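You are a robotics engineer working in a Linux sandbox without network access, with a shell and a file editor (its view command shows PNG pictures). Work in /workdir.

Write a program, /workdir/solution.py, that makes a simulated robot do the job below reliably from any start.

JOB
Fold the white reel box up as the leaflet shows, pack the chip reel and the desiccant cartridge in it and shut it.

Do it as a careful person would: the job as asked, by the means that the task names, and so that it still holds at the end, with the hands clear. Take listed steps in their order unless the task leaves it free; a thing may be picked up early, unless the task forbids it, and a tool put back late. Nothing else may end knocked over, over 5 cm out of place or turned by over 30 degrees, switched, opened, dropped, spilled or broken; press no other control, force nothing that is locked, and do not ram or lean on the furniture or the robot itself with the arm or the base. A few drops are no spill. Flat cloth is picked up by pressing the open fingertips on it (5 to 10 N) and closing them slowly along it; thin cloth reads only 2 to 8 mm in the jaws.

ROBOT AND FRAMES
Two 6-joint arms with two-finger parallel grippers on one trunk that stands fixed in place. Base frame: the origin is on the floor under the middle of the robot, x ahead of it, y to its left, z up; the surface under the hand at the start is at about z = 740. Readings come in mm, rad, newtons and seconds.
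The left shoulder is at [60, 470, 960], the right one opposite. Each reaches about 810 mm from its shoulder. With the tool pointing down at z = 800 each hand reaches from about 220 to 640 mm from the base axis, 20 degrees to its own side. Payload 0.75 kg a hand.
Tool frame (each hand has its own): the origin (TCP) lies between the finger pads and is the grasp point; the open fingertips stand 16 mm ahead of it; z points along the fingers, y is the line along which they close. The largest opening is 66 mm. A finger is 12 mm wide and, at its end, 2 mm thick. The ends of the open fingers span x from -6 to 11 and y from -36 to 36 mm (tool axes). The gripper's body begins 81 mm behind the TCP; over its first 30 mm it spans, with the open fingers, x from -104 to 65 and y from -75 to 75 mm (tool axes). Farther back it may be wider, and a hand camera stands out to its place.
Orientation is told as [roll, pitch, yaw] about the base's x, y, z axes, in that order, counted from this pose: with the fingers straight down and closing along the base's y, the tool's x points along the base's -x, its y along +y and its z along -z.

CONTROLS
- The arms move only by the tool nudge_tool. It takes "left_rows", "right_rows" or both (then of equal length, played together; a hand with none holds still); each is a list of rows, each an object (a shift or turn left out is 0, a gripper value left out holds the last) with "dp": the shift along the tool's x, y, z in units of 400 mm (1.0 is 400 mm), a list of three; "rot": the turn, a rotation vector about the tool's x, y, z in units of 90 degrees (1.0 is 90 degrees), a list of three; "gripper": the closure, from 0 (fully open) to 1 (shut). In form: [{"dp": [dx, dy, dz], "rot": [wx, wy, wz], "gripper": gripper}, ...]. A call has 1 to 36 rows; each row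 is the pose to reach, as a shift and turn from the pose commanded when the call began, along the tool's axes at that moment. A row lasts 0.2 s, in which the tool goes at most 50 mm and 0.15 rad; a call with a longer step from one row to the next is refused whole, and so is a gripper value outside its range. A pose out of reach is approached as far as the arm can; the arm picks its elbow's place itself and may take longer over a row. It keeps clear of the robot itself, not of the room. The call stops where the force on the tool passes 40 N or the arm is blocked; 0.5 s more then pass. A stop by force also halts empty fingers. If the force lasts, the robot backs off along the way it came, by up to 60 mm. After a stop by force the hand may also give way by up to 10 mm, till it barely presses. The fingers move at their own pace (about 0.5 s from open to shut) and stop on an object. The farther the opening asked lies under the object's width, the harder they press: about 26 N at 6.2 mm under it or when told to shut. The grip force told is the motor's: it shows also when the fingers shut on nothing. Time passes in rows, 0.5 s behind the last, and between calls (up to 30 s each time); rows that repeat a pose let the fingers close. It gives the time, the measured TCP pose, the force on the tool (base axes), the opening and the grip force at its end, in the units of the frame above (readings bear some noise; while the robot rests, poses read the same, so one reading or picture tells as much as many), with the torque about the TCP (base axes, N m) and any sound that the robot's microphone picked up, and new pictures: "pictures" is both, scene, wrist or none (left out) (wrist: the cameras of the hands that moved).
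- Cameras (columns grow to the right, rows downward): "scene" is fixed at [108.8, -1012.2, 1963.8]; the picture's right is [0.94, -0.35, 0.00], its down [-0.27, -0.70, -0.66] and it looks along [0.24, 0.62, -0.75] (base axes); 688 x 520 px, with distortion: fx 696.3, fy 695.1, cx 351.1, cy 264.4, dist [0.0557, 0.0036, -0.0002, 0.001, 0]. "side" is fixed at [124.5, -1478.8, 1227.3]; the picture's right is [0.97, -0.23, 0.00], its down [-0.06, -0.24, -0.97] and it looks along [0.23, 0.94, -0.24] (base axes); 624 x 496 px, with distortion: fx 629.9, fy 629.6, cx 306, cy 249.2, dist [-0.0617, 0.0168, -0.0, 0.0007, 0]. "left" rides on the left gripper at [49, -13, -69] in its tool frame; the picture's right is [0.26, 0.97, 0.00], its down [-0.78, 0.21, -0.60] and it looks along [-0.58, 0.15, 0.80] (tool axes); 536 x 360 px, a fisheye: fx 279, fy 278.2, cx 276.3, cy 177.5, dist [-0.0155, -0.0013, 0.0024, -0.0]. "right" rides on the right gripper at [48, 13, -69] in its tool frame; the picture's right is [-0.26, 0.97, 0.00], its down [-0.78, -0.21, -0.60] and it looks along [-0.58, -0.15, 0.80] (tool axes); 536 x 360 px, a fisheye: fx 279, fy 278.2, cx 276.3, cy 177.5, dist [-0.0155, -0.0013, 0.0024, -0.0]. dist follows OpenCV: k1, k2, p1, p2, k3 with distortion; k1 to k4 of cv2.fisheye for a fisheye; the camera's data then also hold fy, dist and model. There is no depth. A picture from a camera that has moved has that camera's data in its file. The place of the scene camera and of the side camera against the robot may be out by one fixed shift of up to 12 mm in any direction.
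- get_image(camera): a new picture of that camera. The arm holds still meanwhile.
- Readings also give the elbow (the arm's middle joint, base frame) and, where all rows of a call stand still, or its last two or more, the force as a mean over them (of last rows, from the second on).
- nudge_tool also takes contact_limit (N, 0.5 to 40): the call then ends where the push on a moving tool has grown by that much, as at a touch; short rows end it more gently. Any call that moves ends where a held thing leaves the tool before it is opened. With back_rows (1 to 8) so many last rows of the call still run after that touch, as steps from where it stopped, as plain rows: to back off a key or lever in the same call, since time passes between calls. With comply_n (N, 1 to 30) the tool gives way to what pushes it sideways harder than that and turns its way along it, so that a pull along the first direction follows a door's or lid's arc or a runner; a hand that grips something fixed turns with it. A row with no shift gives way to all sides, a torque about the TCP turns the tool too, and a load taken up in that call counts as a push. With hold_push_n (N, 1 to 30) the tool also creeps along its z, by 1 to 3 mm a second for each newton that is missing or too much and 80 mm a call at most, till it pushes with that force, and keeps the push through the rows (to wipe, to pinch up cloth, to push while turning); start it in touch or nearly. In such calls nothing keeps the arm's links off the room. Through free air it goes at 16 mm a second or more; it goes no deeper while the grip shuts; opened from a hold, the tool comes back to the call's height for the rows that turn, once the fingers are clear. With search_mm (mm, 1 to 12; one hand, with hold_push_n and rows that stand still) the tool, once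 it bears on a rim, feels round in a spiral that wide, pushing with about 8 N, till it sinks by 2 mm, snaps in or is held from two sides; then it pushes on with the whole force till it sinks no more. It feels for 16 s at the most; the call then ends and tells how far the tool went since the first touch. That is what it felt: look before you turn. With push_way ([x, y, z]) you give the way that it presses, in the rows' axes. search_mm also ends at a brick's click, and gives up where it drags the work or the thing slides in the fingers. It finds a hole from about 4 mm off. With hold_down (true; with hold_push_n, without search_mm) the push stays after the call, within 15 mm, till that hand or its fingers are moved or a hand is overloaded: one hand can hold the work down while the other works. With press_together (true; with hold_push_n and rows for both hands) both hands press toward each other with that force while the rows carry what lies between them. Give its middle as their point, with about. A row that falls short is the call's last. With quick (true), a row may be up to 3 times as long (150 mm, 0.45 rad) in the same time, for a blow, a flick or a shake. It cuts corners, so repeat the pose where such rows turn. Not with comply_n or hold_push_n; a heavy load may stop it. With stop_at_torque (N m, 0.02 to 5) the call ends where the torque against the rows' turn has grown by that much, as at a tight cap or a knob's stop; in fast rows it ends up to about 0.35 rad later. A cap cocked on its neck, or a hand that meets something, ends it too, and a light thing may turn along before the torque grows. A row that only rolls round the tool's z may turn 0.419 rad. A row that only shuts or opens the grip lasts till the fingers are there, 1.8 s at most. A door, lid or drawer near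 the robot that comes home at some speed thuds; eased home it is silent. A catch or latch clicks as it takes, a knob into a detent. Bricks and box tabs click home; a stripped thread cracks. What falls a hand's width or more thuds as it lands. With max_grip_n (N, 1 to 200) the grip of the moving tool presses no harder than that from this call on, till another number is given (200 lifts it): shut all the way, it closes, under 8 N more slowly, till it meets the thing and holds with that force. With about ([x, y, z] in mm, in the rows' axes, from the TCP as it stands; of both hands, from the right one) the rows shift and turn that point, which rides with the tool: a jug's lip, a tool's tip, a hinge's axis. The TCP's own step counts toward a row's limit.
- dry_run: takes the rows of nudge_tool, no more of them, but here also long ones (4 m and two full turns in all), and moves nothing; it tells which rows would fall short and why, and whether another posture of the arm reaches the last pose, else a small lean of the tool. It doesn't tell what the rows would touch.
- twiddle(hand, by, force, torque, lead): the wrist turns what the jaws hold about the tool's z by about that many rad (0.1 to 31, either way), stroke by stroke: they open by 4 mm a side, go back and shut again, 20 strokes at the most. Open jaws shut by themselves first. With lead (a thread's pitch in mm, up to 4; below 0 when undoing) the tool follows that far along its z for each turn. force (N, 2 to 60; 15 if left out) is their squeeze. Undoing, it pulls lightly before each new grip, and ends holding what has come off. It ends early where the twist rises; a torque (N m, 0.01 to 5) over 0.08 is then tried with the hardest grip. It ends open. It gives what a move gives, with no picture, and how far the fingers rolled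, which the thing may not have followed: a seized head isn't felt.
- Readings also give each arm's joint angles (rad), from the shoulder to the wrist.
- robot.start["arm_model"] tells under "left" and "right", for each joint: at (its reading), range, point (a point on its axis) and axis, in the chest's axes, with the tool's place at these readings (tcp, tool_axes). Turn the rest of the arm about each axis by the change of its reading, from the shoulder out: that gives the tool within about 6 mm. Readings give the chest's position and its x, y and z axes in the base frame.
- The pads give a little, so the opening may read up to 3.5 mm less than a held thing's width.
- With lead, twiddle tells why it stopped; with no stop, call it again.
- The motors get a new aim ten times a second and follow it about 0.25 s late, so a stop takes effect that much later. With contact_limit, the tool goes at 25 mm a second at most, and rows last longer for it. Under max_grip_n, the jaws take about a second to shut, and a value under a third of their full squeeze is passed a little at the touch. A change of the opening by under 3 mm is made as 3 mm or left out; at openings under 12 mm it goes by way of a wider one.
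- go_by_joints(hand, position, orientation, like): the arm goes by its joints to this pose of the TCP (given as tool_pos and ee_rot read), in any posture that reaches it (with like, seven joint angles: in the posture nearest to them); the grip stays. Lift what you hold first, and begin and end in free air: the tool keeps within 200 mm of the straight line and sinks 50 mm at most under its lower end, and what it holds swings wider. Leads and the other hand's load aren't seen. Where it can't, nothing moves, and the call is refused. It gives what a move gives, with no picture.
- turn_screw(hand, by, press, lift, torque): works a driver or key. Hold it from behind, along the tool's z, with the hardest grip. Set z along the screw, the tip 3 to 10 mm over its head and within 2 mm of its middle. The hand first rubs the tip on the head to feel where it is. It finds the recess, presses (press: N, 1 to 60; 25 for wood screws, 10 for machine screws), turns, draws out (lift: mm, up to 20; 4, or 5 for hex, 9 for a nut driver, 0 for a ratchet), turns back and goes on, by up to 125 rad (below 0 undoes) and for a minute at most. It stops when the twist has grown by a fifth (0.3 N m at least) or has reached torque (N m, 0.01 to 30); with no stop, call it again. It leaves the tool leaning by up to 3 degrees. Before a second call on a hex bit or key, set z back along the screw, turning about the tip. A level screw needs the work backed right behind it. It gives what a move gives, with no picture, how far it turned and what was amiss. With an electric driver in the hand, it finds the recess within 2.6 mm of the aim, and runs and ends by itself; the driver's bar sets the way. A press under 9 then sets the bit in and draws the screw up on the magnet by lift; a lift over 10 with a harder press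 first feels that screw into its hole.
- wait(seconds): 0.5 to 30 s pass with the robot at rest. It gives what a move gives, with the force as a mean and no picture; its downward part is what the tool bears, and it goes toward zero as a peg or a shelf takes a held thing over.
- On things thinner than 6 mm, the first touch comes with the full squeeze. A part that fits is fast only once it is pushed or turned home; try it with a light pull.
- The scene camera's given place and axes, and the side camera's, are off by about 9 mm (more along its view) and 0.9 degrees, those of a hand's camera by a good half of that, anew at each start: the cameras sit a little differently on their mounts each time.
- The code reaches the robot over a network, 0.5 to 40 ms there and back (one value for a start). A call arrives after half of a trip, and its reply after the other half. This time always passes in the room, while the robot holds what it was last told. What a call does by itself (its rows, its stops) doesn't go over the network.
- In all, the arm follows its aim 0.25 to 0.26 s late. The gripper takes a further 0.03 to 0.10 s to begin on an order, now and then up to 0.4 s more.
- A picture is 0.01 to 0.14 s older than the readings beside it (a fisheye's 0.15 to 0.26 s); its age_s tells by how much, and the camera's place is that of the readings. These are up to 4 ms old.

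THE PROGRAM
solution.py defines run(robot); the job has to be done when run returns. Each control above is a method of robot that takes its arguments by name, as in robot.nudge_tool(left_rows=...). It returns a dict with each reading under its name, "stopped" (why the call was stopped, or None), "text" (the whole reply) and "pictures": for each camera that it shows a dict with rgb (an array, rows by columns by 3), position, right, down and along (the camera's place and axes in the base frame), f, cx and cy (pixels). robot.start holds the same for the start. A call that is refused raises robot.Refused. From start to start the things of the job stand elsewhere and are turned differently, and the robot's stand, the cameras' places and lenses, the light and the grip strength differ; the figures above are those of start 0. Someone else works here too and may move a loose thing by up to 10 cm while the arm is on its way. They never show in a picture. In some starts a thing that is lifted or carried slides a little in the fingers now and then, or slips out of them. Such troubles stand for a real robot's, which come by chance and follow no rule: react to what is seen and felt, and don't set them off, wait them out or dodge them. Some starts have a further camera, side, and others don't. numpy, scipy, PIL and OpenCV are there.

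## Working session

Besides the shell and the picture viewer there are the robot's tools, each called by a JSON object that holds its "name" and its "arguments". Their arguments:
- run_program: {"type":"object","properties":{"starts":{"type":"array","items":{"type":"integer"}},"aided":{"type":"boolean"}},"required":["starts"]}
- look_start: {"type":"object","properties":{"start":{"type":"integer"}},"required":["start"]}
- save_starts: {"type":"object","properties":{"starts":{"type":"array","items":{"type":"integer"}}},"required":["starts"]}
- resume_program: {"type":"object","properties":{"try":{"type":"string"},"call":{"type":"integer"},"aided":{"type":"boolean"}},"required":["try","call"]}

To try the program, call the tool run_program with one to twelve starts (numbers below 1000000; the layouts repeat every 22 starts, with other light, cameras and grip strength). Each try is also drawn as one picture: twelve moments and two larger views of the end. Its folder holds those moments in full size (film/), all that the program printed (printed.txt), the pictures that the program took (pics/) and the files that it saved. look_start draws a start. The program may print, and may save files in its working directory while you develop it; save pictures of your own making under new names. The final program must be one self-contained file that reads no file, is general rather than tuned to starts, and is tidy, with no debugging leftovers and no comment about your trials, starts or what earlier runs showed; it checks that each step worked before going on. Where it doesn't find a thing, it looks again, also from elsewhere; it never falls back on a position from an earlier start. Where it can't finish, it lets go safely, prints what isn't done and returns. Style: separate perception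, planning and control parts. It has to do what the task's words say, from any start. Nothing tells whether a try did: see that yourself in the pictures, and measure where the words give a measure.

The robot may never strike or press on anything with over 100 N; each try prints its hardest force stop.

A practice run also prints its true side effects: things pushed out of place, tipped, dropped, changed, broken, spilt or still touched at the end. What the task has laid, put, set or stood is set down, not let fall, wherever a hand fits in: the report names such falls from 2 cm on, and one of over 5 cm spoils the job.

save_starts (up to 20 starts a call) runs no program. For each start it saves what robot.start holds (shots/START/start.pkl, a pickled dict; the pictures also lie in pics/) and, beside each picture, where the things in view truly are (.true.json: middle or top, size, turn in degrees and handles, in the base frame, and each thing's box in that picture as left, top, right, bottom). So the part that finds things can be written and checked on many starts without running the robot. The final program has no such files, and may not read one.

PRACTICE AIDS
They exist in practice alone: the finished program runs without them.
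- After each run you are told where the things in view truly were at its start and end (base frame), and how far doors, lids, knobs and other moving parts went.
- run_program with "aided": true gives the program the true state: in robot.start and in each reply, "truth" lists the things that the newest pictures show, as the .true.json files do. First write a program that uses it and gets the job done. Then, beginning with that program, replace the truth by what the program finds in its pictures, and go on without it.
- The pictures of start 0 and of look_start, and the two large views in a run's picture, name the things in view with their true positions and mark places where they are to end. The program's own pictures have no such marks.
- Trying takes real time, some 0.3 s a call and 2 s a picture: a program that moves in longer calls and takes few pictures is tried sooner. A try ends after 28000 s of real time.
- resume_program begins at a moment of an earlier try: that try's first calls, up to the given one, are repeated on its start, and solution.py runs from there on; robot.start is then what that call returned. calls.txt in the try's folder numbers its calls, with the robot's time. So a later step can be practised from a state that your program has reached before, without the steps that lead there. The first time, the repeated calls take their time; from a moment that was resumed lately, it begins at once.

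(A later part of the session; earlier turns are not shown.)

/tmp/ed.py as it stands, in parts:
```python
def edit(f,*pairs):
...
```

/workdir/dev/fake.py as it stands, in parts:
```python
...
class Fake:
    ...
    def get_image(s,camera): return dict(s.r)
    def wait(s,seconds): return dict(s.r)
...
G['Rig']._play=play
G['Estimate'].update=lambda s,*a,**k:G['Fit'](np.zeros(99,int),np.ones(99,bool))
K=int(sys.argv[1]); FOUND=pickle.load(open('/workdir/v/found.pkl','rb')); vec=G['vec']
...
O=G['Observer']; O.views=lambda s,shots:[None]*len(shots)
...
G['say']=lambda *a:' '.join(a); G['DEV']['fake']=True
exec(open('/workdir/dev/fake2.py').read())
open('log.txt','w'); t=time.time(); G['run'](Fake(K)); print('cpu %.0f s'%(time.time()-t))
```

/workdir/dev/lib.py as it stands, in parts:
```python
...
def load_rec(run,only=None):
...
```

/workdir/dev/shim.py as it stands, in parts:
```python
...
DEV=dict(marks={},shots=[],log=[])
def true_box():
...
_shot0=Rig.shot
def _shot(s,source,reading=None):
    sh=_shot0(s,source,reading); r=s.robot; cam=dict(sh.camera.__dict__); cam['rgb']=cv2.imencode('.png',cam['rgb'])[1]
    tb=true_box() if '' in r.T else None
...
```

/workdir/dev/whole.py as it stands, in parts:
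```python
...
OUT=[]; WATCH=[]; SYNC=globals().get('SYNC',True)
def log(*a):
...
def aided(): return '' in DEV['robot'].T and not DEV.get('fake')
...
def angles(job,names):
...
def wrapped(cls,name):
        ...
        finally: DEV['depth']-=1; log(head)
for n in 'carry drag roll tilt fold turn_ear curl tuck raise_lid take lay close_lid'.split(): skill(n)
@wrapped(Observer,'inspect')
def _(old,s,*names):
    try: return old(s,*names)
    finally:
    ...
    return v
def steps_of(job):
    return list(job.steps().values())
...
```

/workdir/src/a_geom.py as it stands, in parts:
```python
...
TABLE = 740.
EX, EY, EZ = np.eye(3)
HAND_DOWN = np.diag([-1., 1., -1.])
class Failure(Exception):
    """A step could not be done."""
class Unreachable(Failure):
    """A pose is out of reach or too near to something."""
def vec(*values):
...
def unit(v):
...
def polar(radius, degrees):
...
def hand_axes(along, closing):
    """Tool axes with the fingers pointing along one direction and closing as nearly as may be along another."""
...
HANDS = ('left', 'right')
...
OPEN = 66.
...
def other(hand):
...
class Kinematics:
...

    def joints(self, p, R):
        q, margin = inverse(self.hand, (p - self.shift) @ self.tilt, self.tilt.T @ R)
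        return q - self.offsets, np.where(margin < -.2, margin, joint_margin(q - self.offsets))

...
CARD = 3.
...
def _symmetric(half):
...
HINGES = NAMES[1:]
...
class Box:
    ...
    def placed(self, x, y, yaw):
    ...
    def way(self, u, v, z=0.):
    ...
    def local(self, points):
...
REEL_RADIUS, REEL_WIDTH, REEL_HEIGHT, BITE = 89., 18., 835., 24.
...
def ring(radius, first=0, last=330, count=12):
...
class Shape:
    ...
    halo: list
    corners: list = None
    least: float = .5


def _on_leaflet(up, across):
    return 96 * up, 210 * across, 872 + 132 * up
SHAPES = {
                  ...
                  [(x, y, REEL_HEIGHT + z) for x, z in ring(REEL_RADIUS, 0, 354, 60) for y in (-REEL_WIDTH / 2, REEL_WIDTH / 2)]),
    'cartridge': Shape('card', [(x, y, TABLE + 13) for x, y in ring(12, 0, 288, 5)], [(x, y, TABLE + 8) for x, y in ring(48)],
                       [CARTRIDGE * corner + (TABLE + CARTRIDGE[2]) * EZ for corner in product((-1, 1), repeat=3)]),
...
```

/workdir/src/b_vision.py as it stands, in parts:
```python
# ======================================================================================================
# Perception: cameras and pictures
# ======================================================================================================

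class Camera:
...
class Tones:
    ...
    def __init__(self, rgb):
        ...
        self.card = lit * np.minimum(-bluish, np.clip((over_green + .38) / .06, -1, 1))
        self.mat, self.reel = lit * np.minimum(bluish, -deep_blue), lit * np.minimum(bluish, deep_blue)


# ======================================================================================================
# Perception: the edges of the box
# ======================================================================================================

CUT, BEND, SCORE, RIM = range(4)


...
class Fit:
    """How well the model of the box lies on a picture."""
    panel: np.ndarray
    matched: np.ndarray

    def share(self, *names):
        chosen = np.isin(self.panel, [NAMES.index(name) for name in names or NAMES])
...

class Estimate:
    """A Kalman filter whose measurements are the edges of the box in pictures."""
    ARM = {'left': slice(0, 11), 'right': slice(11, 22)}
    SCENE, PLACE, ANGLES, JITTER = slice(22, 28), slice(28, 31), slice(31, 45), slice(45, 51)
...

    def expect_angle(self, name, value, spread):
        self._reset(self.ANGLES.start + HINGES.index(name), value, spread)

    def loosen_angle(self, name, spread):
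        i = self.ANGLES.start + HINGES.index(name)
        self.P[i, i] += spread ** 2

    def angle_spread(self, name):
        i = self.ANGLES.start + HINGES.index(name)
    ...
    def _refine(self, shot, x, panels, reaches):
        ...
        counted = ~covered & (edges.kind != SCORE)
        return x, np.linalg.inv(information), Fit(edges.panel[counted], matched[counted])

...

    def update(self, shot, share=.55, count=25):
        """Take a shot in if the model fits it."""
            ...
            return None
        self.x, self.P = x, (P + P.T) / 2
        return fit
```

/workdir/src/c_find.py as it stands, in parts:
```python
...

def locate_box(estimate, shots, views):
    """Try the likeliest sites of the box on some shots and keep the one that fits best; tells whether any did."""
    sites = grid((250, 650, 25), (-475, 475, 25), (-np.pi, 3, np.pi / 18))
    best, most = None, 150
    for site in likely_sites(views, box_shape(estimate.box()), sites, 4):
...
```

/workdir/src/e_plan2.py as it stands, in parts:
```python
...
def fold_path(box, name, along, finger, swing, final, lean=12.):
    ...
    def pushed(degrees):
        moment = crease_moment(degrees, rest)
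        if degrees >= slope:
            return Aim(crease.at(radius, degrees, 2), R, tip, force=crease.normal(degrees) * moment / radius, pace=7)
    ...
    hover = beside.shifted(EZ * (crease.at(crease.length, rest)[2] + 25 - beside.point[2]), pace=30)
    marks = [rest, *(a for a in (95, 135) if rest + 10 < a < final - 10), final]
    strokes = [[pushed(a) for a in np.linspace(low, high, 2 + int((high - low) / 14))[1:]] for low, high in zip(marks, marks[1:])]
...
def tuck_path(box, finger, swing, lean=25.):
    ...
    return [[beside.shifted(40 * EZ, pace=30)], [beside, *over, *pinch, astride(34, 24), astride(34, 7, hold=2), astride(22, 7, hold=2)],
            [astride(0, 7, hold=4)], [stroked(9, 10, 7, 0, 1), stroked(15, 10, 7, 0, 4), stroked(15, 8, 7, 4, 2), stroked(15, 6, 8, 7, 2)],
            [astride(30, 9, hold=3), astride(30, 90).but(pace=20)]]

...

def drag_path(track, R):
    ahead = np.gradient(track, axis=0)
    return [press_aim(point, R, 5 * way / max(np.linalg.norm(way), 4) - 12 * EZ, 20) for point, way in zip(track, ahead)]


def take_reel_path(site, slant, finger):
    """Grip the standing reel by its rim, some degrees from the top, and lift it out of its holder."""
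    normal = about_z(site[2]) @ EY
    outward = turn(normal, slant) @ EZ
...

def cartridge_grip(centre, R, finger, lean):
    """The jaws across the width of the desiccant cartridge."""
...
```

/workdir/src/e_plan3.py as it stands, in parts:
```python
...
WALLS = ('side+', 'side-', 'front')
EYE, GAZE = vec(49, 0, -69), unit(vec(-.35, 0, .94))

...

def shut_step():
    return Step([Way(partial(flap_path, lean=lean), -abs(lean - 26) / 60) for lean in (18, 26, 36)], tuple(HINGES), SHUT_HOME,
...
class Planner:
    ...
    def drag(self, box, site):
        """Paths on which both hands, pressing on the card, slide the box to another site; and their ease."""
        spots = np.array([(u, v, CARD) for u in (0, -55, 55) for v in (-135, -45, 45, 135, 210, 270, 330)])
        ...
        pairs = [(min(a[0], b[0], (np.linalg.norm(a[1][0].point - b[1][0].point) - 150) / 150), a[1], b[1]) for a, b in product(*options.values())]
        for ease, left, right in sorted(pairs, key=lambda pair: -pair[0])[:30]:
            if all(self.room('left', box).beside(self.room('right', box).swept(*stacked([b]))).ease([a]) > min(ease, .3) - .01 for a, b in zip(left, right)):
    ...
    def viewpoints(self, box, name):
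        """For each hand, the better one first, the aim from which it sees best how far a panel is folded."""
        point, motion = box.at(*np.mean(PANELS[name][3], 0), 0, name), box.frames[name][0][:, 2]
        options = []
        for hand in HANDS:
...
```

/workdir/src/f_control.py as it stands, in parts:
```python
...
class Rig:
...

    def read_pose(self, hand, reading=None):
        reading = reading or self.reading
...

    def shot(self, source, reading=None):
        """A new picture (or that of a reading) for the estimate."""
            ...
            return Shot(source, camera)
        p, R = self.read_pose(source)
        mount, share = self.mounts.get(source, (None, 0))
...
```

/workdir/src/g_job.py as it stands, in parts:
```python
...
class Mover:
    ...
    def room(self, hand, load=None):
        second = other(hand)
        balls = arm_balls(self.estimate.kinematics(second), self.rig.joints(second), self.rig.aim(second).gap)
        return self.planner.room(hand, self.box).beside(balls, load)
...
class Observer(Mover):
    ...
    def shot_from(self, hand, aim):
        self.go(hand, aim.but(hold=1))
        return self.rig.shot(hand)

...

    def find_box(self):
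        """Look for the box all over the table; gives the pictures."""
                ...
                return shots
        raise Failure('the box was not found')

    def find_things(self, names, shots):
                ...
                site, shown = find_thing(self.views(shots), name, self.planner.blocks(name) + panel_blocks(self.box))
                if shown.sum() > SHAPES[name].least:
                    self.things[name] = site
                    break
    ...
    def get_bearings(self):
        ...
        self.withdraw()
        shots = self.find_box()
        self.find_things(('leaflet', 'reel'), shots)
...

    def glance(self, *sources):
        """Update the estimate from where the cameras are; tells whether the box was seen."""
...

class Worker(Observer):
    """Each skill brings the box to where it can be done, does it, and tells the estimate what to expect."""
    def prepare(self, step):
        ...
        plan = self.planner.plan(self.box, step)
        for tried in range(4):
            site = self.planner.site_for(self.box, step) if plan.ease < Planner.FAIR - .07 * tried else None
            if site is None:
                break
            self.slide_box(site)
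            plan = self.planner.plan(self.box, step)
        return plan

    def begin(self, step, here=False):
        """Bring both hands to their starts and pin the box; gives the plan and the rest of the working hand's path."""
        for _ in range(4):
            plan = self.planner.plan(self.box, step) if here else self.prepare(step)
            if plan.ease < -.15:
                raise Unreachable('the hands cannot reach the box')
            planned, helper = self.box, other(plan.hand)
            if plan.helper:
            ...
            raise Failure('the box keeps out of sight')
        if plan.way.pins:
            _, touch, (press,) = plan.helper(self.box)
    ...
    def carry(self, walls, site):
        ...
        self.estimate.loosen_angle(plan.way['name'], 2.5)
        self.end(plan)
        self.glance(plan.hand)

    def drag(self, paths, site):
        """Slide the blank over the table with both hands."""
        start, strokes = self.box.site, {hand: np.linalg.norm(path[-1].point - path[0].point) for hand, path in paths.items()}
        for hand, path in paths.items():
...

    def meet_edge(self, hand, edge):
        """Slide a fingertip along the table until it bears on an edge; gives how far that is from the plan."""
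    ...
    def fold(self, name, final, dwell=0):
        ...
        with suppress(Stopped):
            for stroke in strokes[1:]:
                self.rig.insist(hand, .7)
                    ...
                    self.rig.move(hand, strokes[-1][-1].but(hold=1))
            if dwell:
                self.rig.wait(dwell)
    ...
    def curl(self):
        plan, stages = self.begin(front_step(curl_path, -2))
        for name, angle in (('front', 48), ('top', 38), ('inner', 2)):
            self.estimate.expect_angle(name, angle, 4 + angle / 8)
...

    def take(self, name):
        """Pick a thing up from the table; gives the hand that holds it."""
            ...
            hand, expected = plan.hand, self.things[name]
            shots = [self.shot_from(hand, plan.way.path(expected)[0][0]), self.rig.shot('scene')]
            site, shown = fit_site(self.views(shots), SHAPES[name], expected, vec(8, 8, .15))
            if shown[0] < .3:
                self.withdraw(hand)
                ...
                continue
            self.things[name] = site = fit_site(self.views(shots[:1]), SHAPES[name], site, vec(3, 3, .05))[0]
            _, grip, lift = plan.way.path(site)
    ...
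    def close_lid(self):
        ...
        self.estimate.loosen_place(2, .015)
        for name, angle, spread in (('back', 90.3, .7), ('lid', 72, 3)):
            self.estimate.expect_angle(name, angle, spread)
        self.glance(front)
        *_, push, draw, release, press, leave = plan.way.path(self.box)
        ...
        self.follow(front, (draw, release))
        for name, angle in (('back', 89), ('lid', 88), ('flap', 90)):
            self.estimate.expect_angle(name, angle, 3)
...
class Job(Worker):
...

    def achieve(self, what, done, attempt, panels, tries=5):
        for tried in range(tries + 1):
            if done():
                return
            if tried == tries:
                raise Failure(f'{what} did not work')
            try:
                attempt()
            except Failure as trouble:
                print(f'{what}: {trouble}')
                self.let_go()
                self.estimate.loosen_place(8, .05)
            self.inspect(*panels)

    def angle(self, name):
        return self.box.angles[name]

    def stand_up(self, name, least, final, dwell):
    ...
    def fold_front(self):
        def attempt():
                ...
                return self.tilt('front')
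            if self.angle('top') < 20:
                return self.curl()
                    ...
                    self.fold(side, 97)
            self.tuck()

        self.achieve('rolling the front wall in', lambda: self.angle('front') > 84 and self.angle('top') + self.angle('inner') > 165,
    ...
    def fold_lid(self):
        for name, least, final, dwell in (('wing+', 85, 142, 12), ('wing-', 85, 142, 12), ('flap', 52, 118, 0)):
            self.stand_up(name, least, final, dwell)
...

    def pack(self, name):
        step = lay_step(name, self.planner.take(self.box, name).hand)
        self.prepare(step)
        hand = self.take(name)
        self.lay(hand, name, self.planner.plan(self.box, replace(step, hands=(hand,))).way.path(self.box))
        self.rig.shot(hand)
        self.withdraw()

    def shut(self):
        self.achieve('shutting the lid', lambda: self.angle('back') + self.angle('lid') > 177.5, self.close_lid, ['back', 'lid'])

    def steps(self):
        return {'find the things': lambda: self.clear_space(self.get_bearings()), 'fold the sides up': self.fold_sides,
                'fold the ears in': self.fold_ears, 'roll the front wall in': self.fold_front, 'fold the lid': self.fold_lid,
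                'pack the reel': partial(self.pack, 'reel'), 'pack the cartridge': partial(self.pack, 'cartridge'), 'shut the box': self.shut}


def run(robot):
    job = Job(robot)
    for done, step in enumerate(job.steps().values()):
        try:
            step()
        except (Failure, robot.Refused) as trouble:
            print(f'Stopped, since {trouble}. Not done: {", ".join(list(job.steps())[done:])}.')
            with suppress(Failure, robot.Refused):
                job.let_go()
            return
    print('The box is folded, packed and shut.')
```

```bash
cd /workdir && python3 - <<'EOF'
exec(open('/workdir/dev/ed.py').read())
edit('src/a_geom.py',"    corners: list = None\n    least: float = .5\n",'''    corners: list = None

    def raised(self, height):
        return Shape(self.tone, *(np.array(points) + height * EZ for points in (self.core, self.halo, self.corners)))
''',"    'cartridge': Shape(","""    'lying reel': Shape('reel', [(x, y, TABLE + REEL_WIDTH) for x, y in ring(80) + ring(20, 0, 270, 4)], [(x, y, TABLE + 9) for x, y in ring(115)],
                        [(x, y, TABLE + z) for x, y in ring(REEL_RADIUS, 0, 354, 60) for z in (0, REEL_WIDTH)]),
    'cartridge': Shape(""")
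edit('src/b_vision.py',"        self.mat, self.reel = lit * np.minimum(bluish, -deep_blue), lit * np.minimum(bluish, deep_blue)\n",
'''        self.mat, self.reel = lit * np.minimum(bluish, -deep_blue), lit * np.minimum(bluish, deep_blue)

    def hide(self, camera, centres, radii):
        """Blank out what lies behind some balls."""
        depths = (centres - camera.p) @ camera.R[2]
        for at, radius in zip(camera.project(centres).astype(int), radii * camera.f[0] / depths):
            for image, value in ((self.robot, 1), (self.card, 0), (self.mat, 0), (self.reel, 0)):
                cv2.circle(image, at.tolist(), max(int(radius), 0), value, -1)
''',"def update(self, shot, share=.55, count=25):","def update(self, shot, share=.55, count=18):",
'''        self.x, self.P = x, (P + P.T) / 2
        return fit
''','''        self.x, self.P = x, (P + P.T) / 2
        return fit

    def decide(self, shot, cases):
        """Expect the one among some shapes of the box that fits a shot best."""
        def merit(case):
            trial = copy.deepcopy(self)
            trial.expect(case)
            return (trial.fit(shot)[2].matched - .6).sum()

        self.expect(max(cases, key=merit))
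''',('    def expect_angle(','    def loosen_angle'),'''    def expect_angle(self, name, value, spread):
        self._reset(self.ANGLES.start + HINGES.index(name), value, spread)

    def expect(self, angles):
        for name, (value, spread) in angles.items():
            self.expect_angle(name, value, spread)

''',('    def share(self, *names):','\n\nclass Estimate'),'''    def share(self):
        return self.count() / (len(self.matched) + 2)

    def count(self):
        return int(self.matched.sum())
''',"    panel: np.ndarray\n    matched","    matched","Fit(edges.panel[counted], matched[counted])","Fit(matched[counted])")
edit('src/c_find.py',('def locate_box','    best, most'),'''def locate_box(estimate, shots, views, nearby):
    """Try the likeliest sites of the box on some shots and keep the one that fits best; tells whether any did."""
    sites = estimate.box().site + grid((-150, 150, 15), (-150, 150, 15), (-.9, .9, .1)) if nearby else \\
        grid((250, 650, 25), (-475, 475, 25), (-np.pi, 3, np.pi / 18))
''')
edit('src/f_control.py',('    def shot(self, source, reading=None):','        p, R = self.read_pose(source)'),'''    def balls(self, hand):
        return arm_balls(self.estimate.kinematics(hand), self.joints(hand), self.aim(hand).gap)

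    def shot(self, source):
        """A new picture, once the arms have come to rest."""
        self.wait(.5)
        camera = Camera(self.robot.get_image(camera=source)['pictures'][source])
        if source not in HANDS:
            shot = Shot(source, camera)
            for hand in HANDS:
                shot.tones.hide(self.estimate.camera(shot)[0], *self.balls(hand))
            return shot
''',('    def read_pose','\n    def joints'),'''    def read_pose(self, hand):
        return vec(*self.reading[hand + '_tool_pos']), Rotation.from_euler('xyz', self.reading[hand + '_ee_rot']).as_matrix() @ HAND_DOWN
''')
edit('src/e_plan2.py',"        moment = crease_moment(degrees, rest)\n","        moment = crease_moment(degrees, rest) * (1 if 'side' in name else .7)\n",
"for a in (95, 135) if rest + 10 < a < final - 10)","for a in (95, 120, 137) if rest + 10 < a < final - 6)",
('def drag_path','\n\ndef take_reel_path'),'''def drag_path(track, R):
    """Slide a fingertip lightly over the table."""
    ahead = np.gradient(track, axis=0)
    return [press_aim(point, R, 2 * way / max(np.linalg.norm(way), 4) - 3 * EZ, 0) for point, way in zip(track, ahead)]
''','def cartridge_grip','''def nudge_reel_path(box, heading, finger, off, goal):
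    """From a corner of the box, push the lying reel from so far off the middle (toward that corner) to a goal."""
    out = box.way(*polar(1, heading))
    R = hand_axes(.25 * out - EZ, finger * np.cross(EZ, out))
    start, end = (Aim(box.at(0, 0, CARD + 9) + (REEL_RADIUS + 10 + extra) * out, R, gap=0, pace=4) for extra in (min(off + 5, 16), goal))
    return [[start.shifted(70 * EZ, pace=30)], [start.but(pace=12), end.but(force=-1.5 * out, hold=2)],
            [end.shifted(4 * out), end.shifted(70 * EZ, pace=20)]]


def cartridge_grip''',
'''            [astride(0, 7, hold=4)], [stroked(9, 10, 7, 0, 1), stroked(15, 10, 7, 0, 4), stroked(15, 8, 7, 4, 2), stroked(15, 6, 8, 7, 2)],
            [astride(30, 9, hold=3), astride(30, 90).but(pace=20)]]''',
'''            [astride(22, 7), astride(0, 7, hold=4)],
            [stroked(9, 10, 7, 0, 1), stroked(15, 10, 7, 0, 4), stroked(15, 8, 7, 4, 2), stroked(15, 6, 8, 7, 2), astride(30, 9, hold=3)],
            [astride(30, 22), astride(0, 22, hold=4), astride(30, 22, hold=3)], [astride(30, 90).but(pace=20)]]''')
edit('src/e_plan3.py',('        """Paths on which both hands, pressing','        for ease, left, right'),
'''        """Paths on which the fingertips, in opposite notches of the blank, slide it to another site; and their ease."""
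        tracks = np.array([[box.placed(*between).at(*notch) for between in np.linspace(box.site, site, 5)] for notch in NOTCHES])
        options = {}
        for hand in HANDS:
            room, stances = self.room(hand, box), Stances(hand, tracks[:, 2])
            eases = room.ease_of(*stances.presses(0, (tracks - tracks[:, 2:3])[stances.index])).reshape(len(tracks), -1)
            eases = np.minimum(eases + Stances.LIKING - (Stances.ANGLES[:, 1] > 20), self.support(tracks).min(1)[:, None] / 15 - .5)
            options[hand] = [(row.max(), drag_path(track, R[row.argmax()]))
                             for row, track, R in zip(eases, tracks, stances.R.reshape(len(tracks), -1, 3, 3))]
        pairs = [(min(options['left'][i][0], options['right'][j][0]), options['left'][i][1], options['right'][j][1])
                 for i, j in np.argwhere((NOTCHES[:, None] * NOTCHES < 0).all(2))]
''',"EYE, GAZE =","NOTCHES = np.array(_symmetric([(113.5, -179.5), (108.5, 378), (131, 176)]))\nEYE, GAZE =",
"def shut_step():",'''def nudge_step(heading, off, goal):
    return Step([Way(partial(nudge_reel_path, heading=heading, finger=finger, off=off, goal=goal)) for finger in FINGER_CHOICES], WALLS, SHUT_HOME)


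def shut_step():''',"box.frames[name][0][:, 2]\n        options","box.frames[name][0][:, 2] * (name != 'base')\n        options")
edit('src/g_job.py',('        second = other(hand)\n','\n    def go('),"        return self.planner.room(hand, self.box).beside(self.rig.balls(other(hand)), load)\n",
"self.go(hand, aim.but(hold=1))\n        return self.rig.shot","self.go(hand, aim)\n        return self.rig.shot",
('    def find_box(self):','        raise Failure'),'''    def find_box(self, nearby):
        """Look for the box, first near its last place if it has one; gives the pictures."""
        for shift in (0, 50, -40):
            shots = self.survey(shift)
            if locate_box(self.estimate, shots, self.views(shots), nearby and shift >= 0):
                return shots
''',"shown.sum() > SHAPES[name].least","shown.sum() > .6","shots = self.find_box()","shots = self.find_box(nearby=False)",
('    def glance(self','\n\n# ======'),'''    def glance(self, hand):
        """Update the estimate from where a hand is; tells whether the box was seen."""
        return self.estimate.update(self.rig.shot(hand)) is not None

    def inspect(self, *names, cases=()):
        """Measure the place of the box and the angles of some panels, after choosing among some shapes; gives the pictures."""
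        self.estimate.loosen_place(3, .02)
        for name, angle in self.box.angles.items():
            self.estimate.loosen_angle(name, 1.5 if abs(angle) > 4 else .5)
        shots, seen = [], False
        for hand, aim in self.planner.viewpoints(self.box, ('base', *names)[-1]):
            shots.append(self.shot_from(hand, aim))
            self.withdraw(hand)
            if cases and not seen:
                self.estimate.decide(shots[-1], cases)
            seen = self.estimate.update(shots[-1], .6, 50) or seen
            if seen and all(self.estimate.angle_spread(name) < 2.5 for name in names):
                break
        return shots if seen else self.find_box(nearby=True)

    def seen_in_box(self, shape, spread):
        """Where (u, v) a thing lies in the open box, if it does."""
        for _ in range(2):
            views = self.views(self.inspect())
            site, shown = fit_site(views, shape, self.box.site, spread)
            if shown.max() > .3:
                return self.box.local(vec(*site[:2], TABLE))[:2]
        return None
''',
('        for _ in range(4):\n            plan = self.planner.plan(self.box, step) if here','        if plan.way.pins:'),'''        for tried in range(4):
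            plan = self.planner.plan(self.box, step) if here else self.prepare(step)
            if plan.ease < -.15:
                raise Unreachable('the hands cannot reach the box')
            planned, helper = self.box, other(plan.hand)
            if plan.helper:
                self.go(helper, plan.helper(planned)[0][0])
            self.go(plan.hand, plan.way.path(planned)[0][0].but(gap=OPEN))
            if (self.glance(plan.hand) or tried) and np.linalg.norm(self.box.origin - planned.origin) < 8:
                break
            self.withdraw(plan.hand, helper)
            self.inspect()
        else:
            raise Failure('the box does not keep still')
''',"        self.end(plan)\n        self.glance(plan.hand)\n","        self.end(plan)\n        self.inspect()\n",
('        start, strokes = self.box.site','    def meet_edge'),'''        strokes = {hand: np.linalg.norm(path[-1].point - path[0].point) + 1 for hand, path in paths.items()}
        for hand, path in paths.items():
            self.go(hand, path[0].free().shifted(35 * EZ))
        self.rig.move_both({hand: [path[0].free().shifted(6 * EZ), path[0].but(force=-3 * EZ, hold=1)] for hand, path in paths.items()})
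        self.estimate.expect_place(*site, 8, .04)
        self.rig.move_both({hand: [aim.but(pace=8 * strokes[hand] / max(strokes.values())) for aim in path] for hand, path in paths.items()})
        self.rig.move_both({hand: [path[-1].shifted(4 * unit(path[-1].point - paths[other(hand)][-1].point), force=NO_FORCE)]
                            for hand, path in paths.items()})
        self.lift_off(*HANDS)
        self.withdraw()
        self.inspect()

''',
('            for stroke in strokes[1:]:','            if dwell:'),'''            for stroke in strokes[1:] + 3 * [[strokes[-1][-1].but(hold=1)]]:
                if crease.angle(self.rig.actual(hand).point, 2) < final - 2:
                    self.rig.insist(hand, .75)
                    self.rig.move(hand, *stroke)
''',
("        for name, angle in (('front', 48)","    def take(self"),'''        self.estimate.expect(CURLED)
        self.follow(plan.hand, stages)
        self.end(plan)

    def tuck(self):
        """Tells whether both tabs were heard to click home."""
        plan, (over, pinch, stroke, squeeze, leave) = self.begin(front_step(tuck_path, 3))
        home = self.rig.clicks + 2
        self.rig.move(plan.hand, *over)
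        for stage in (pinch, stroke, squeeze, pinch, stroke, squeeze):
            if self.rig.clicks < home:
                self.rig.move(plan.hand, *stage)
            for force in (5, 8, 11):
                if stage is pinch and self.rig.clicks < home and self.rig.width(plan.hand) > 11:
                    self.rig.move(plan.hand, pinch[-1].but(force=force * self.box.way(0, -1), hold=3))
        self.rig.move(plan.hand, self.rig.aim(plan.hand).free().but(gap=30, hold=2), *leave)
        self.estimate.expect(TUCKED)
        self.end(plan)
        return self.rig.clicks >= home

    def raise_lid(self):
        plan, (*stages, leave) = self.begin(raise_step())
        self.estimate.expect({'back': (35, 8), 'lid': (10, 6), 'flap': (self.box.angles['flap'], 5)})
        self.follow(plan.hand, stages)
        self.rig.wait(10)
        self.rig.move(plan.hand, *leave)
        self.end(plan)

    def nudge_reel(self, heading, off, goal):
        plan, stages = self.begin(nudge_step(heading, off, goal))
        self.follow(plan.hand, stages)
        self.end(plan)

''',
("            shots = [self.shot_from(hand, plan.way","            if shown[0]"),'''            views = self.views([self.shot_from(hand, plan.way.path(expected)[0][0])])
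            site, shown = fit_site(views, SHAPES[name], expected, vec(6, 6, .1))
''',"self.things[name] = site = fit_site(self.views(shots[:1]), SHAPES[name], site, vec(3, 3, .05))[0]","self.things[name] = site",
("        for name, angle, spread in (('back', 90.3","        self.glance(front)"),"        self.estimate.expect(AJAR)\n",
("        for name, angle in (('back', 89)","\n\n# ======"),'''        self.rig.shot(front)
        self.rig.move(front, *press)
        self.rig.move(rear, *off)
        self.rig.wait(15)
        self.rig.move(front, *leave)
        self.estimate.expect(SHUT)
        self.end(plan)
''',"class Worker(Observer):",'''# What to expect of the hinges after some skills: angle and spread
CURLED = {'front': (48, 7), 'top': (26, 8), 'inner': (15, 8)}
TUCKED = {'front': (89.5, 1), 'top': (81, 1), 'inner': (98, 1), 'front ear+': (89.6, .5), 'front ear-': (89.6, .5), 'side+': (89.7, 1), 'side-': (89.7, 1)}
UNTUCKED = {'front': (52, 12), 'top': (50, 12), 'inner': (35, 15)}
AJAR = {'back': (90.3, .7), 'lid': (72, 3), 'back ear+': (90, .5), 'back ear-': (90, .5)}
SHUT = {'back': (87.7, 1), 'lid': (94, 2), 'flap': (86, 1)}
SPRUNG = {'back': (68, 10), 'lid': (50, 12), 'flap': (50, 20)}


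class Worker(Observer):''',
("    def achieve(","    def angle("),'''    def achieve(self, what, done, attempt, panels, tries=5):
        """An attempt may give the shapes among which the box is to be expected afterwards."""
        for tried in range(tries + 1):
            if done():
                return
            if tried == tries:
                raise Failure(f'{what} did not work')
            try:
                cases = attempt()
            except Failure as trouble:
                print(f'{what}: {trouble}')
                self.let_go()
                self.estimate.loosen_place(8, .05)
                cases = None
            self.inspect(*panels, cases=cases)

''',"if self.angle('top') < 20:","if self.angle('top') + self.angle('inner') < 25:","            self.tuck()\n","            return None if self.tuck() else (TUCKED, UNTUCKED)\n",
"(('wing+', 85, 142, 12), ('wing-', 85, 142, 12), ('flap', 52, 118, 0))","(('wing+', 85.5, 149, 12), ('wing-', 85.5, 149, 12), ('flap', 52, 124, 0))",
("    def pack(self, name):","    def steps("),'''    def pack(self, name):
        step = lay_step(name, self.planner.take(self.box, name).hand)
        self.prepare(step)
        hand = self.take(name)
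        self.lay(hand, name, self.planner.plan(self.box, replace(step, hands=(hand,))).way.path(self.box))
        self.withdraw()

    def pack_reel(self):
        """Lay the reel in, and centre it between the places where the wings will come down."""
        self.pack('reel')
        goal = vec(.37 * (max(self.angle('wing-'), 90) - max(self.angle('wing+'), 90)), 4)
        for _ in range(4):
            place = self.seen_in_box(SHAPES['lying reel'].raised(CARD), vec(10, 10, .01))
            if place is None:
                raise Failure('the reel does not lie in the box')
            if abs(place - goal).max() < 5.5:
                return
            heading = max((45, 135, 225, 315), key=lambda heading: (place - goal) @ polar(1, heading))
            with suppress(Unreachable):
                self.nudge_reel(heading, place @ polar(1, heading), goal @ polar(1, heading))

    def pack_cartridge(self):
        self.pack('cartridge')
        if self.seen_in_box(SHAPES['cartridge'].raised(CARD + REEL_WIDTH), vec(12, 12, .9)) is None:
            raise Failure('the cartridge does not lie in the box')

    def shut(self):
        def attempt():
            self.close_lid()
            return SHUT, SPRUNG

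        self.achieve('shutting the lid', lambda: self.angle('back') + self.angle('lid') > 178, attempt, ['lid'])

''',"partial(self.pack, 'reel')","self.pack_reel","partial(self.pack, 'cartridge')","self.pack_cartridge")
edit('dev/shim.py',"def _shot(s,source,reading=None):\n    sh=_shot0(s,source,reading)","def _shot(s,source):\n    sh=_shot0(s,source)")
edit('dev/whole.py',"def _(old,s,*names):\n    try: return old(s,*names)","def _(old,s,*names,**k):\n    try: return old(s,*names,**k)","take lay close_lid","take lay nudge_reel close_lid","def steps_of",'''_fs=fit_site
def fit_site(v,sh,site,sp):
    r=_fs(v,sh,site,sp)
    if len(v)<3: OUT.append('fit(%.0f,%.0f,%.0f q%.2f)'%(*(r[0]-site)*vec(1,1,57),r[1].max()))
    return r
@wrapped(Observer,'seen_in_box')
def _(old,s,shape,sp):
    r=old(s,shape,sp); T=DEV['robot'].T; k='chip reel' if shape.tone=='reel' else 'desiccant cartridge'
    log('   => in box',r,*((true_box().local(vec(*T[k]['centre'])).round(),) if aided() else ())); return r
def steps_of''')
edit('dev/fake.py',"G['Fit'](np.zeros(99,int),np.ones(99,bool))","G['Fit'](np.ones(99,bool))")
open('/workdir/dev/fake2.py','w').write("G['Estimate'].decide=lambda s,sh,c:s.expect(c[0]); Q=[vec(9,10),vec(-8,9),vec(0,4),vec(0,0)]; O.seen_in_box=lambda s,*a:Q.pop(0)\n")
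EOF
dev/mk whole; python3 dev/fake.py 8; grep -v '=>' /tmp/log.txt | cut -c1-100 | grep -E 'drag|roll|nudge|!!|END'
```

```text
step 7
cpu 48 s
#23 t75 drag  to 446 15 24
#23 t75 roll side- {0.53 l a40f-1s-24 }
#351 t1154 nudge_reel 45 13 3 {0.88 r h45f1 }
#356 t1166 nudge_reel 135 12 3 {1.00 r h135f1 }
END #392 t1273 cpu48 side+=90~6/0.0 side-=90~7/0.0 back ear+=90~2/0.0 back ear-=90~2/0.0 front ear+=
```

```bash
cd /workdir && cat > /tmp/a.py <<'EOF'
exec(open('/workdir/dev/lib.py').read())
np.set_printoptions(precision=2)
# re-finding the packed box after a shift; reel and cartridge in the box; the final decision
S=load_rec('084_start17',list(range(118,125))); rng=np.random.default_rng(1)
for k in range(3):
    est=copy.deepcopy(S[118]['est']); est.expect(TUCKED); est.x[28:31]+=rng.normal(size=3)*vec(50,50,.2); shots=[s['shot'] for s in S[118:125]]; t=time.time()
    ok=locate_box(est,shots,[(est.camera(s)[0],s.tones) for s in shots],True); print(ok,est.box().origin-S[118]['true'][0],time.time()-t)
for run,i in(('3',132),('3',133),('8',142),('8',143),('17',146)):
    S=load_rec('084_start'+run,[i]); s=S[i]; o=[]
    for case in(SHUT,SPRUNG):
        e=copy.deepcopy(s['est']); e.expect(TUCKED); e.expect(AJAR); e.expect(case); x,P,f=e.fit(s['shot']); e.x,e.P=x,P; b=e.box(); o.append('%.0f sh%.2f sum%.1f~%.1f'%((f.matched-.6).sum(),f.share(),b.angles['back']+b.angles['lid'],e.angle_spread('lid')))
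    print(run,i,s['source'],o)
EOF
python3 /tmp/a.py
```

```text
True [-4.89  2.88  0.  ] 3.45467472076416
True [-4.94  2.88  0.  ] 3.06183123588562
True [-4.88  2.91  0.  ] 3.448359727859497
3 132 right ['43 sh0.85 sum177.7~0.9', '8 sh0.65 sum118.0~12.0']
3 133 right ['37 sh0.76 sum180.3~0.8', '13 sh0.71 sum118.0~12.0']
8 142 right ['43 sh0.82 sum180.0~0.9', '17 sh0.74 sum118.0~12.0']
8 143 left ['51 sh0.78 sum180.0~0.8', '14 sh0.67 sum178.4~2.0']
17 146 right ['35 sh0.78 sum179.3~0.9', '5 sh0.63 sum118.0~12.0']
```

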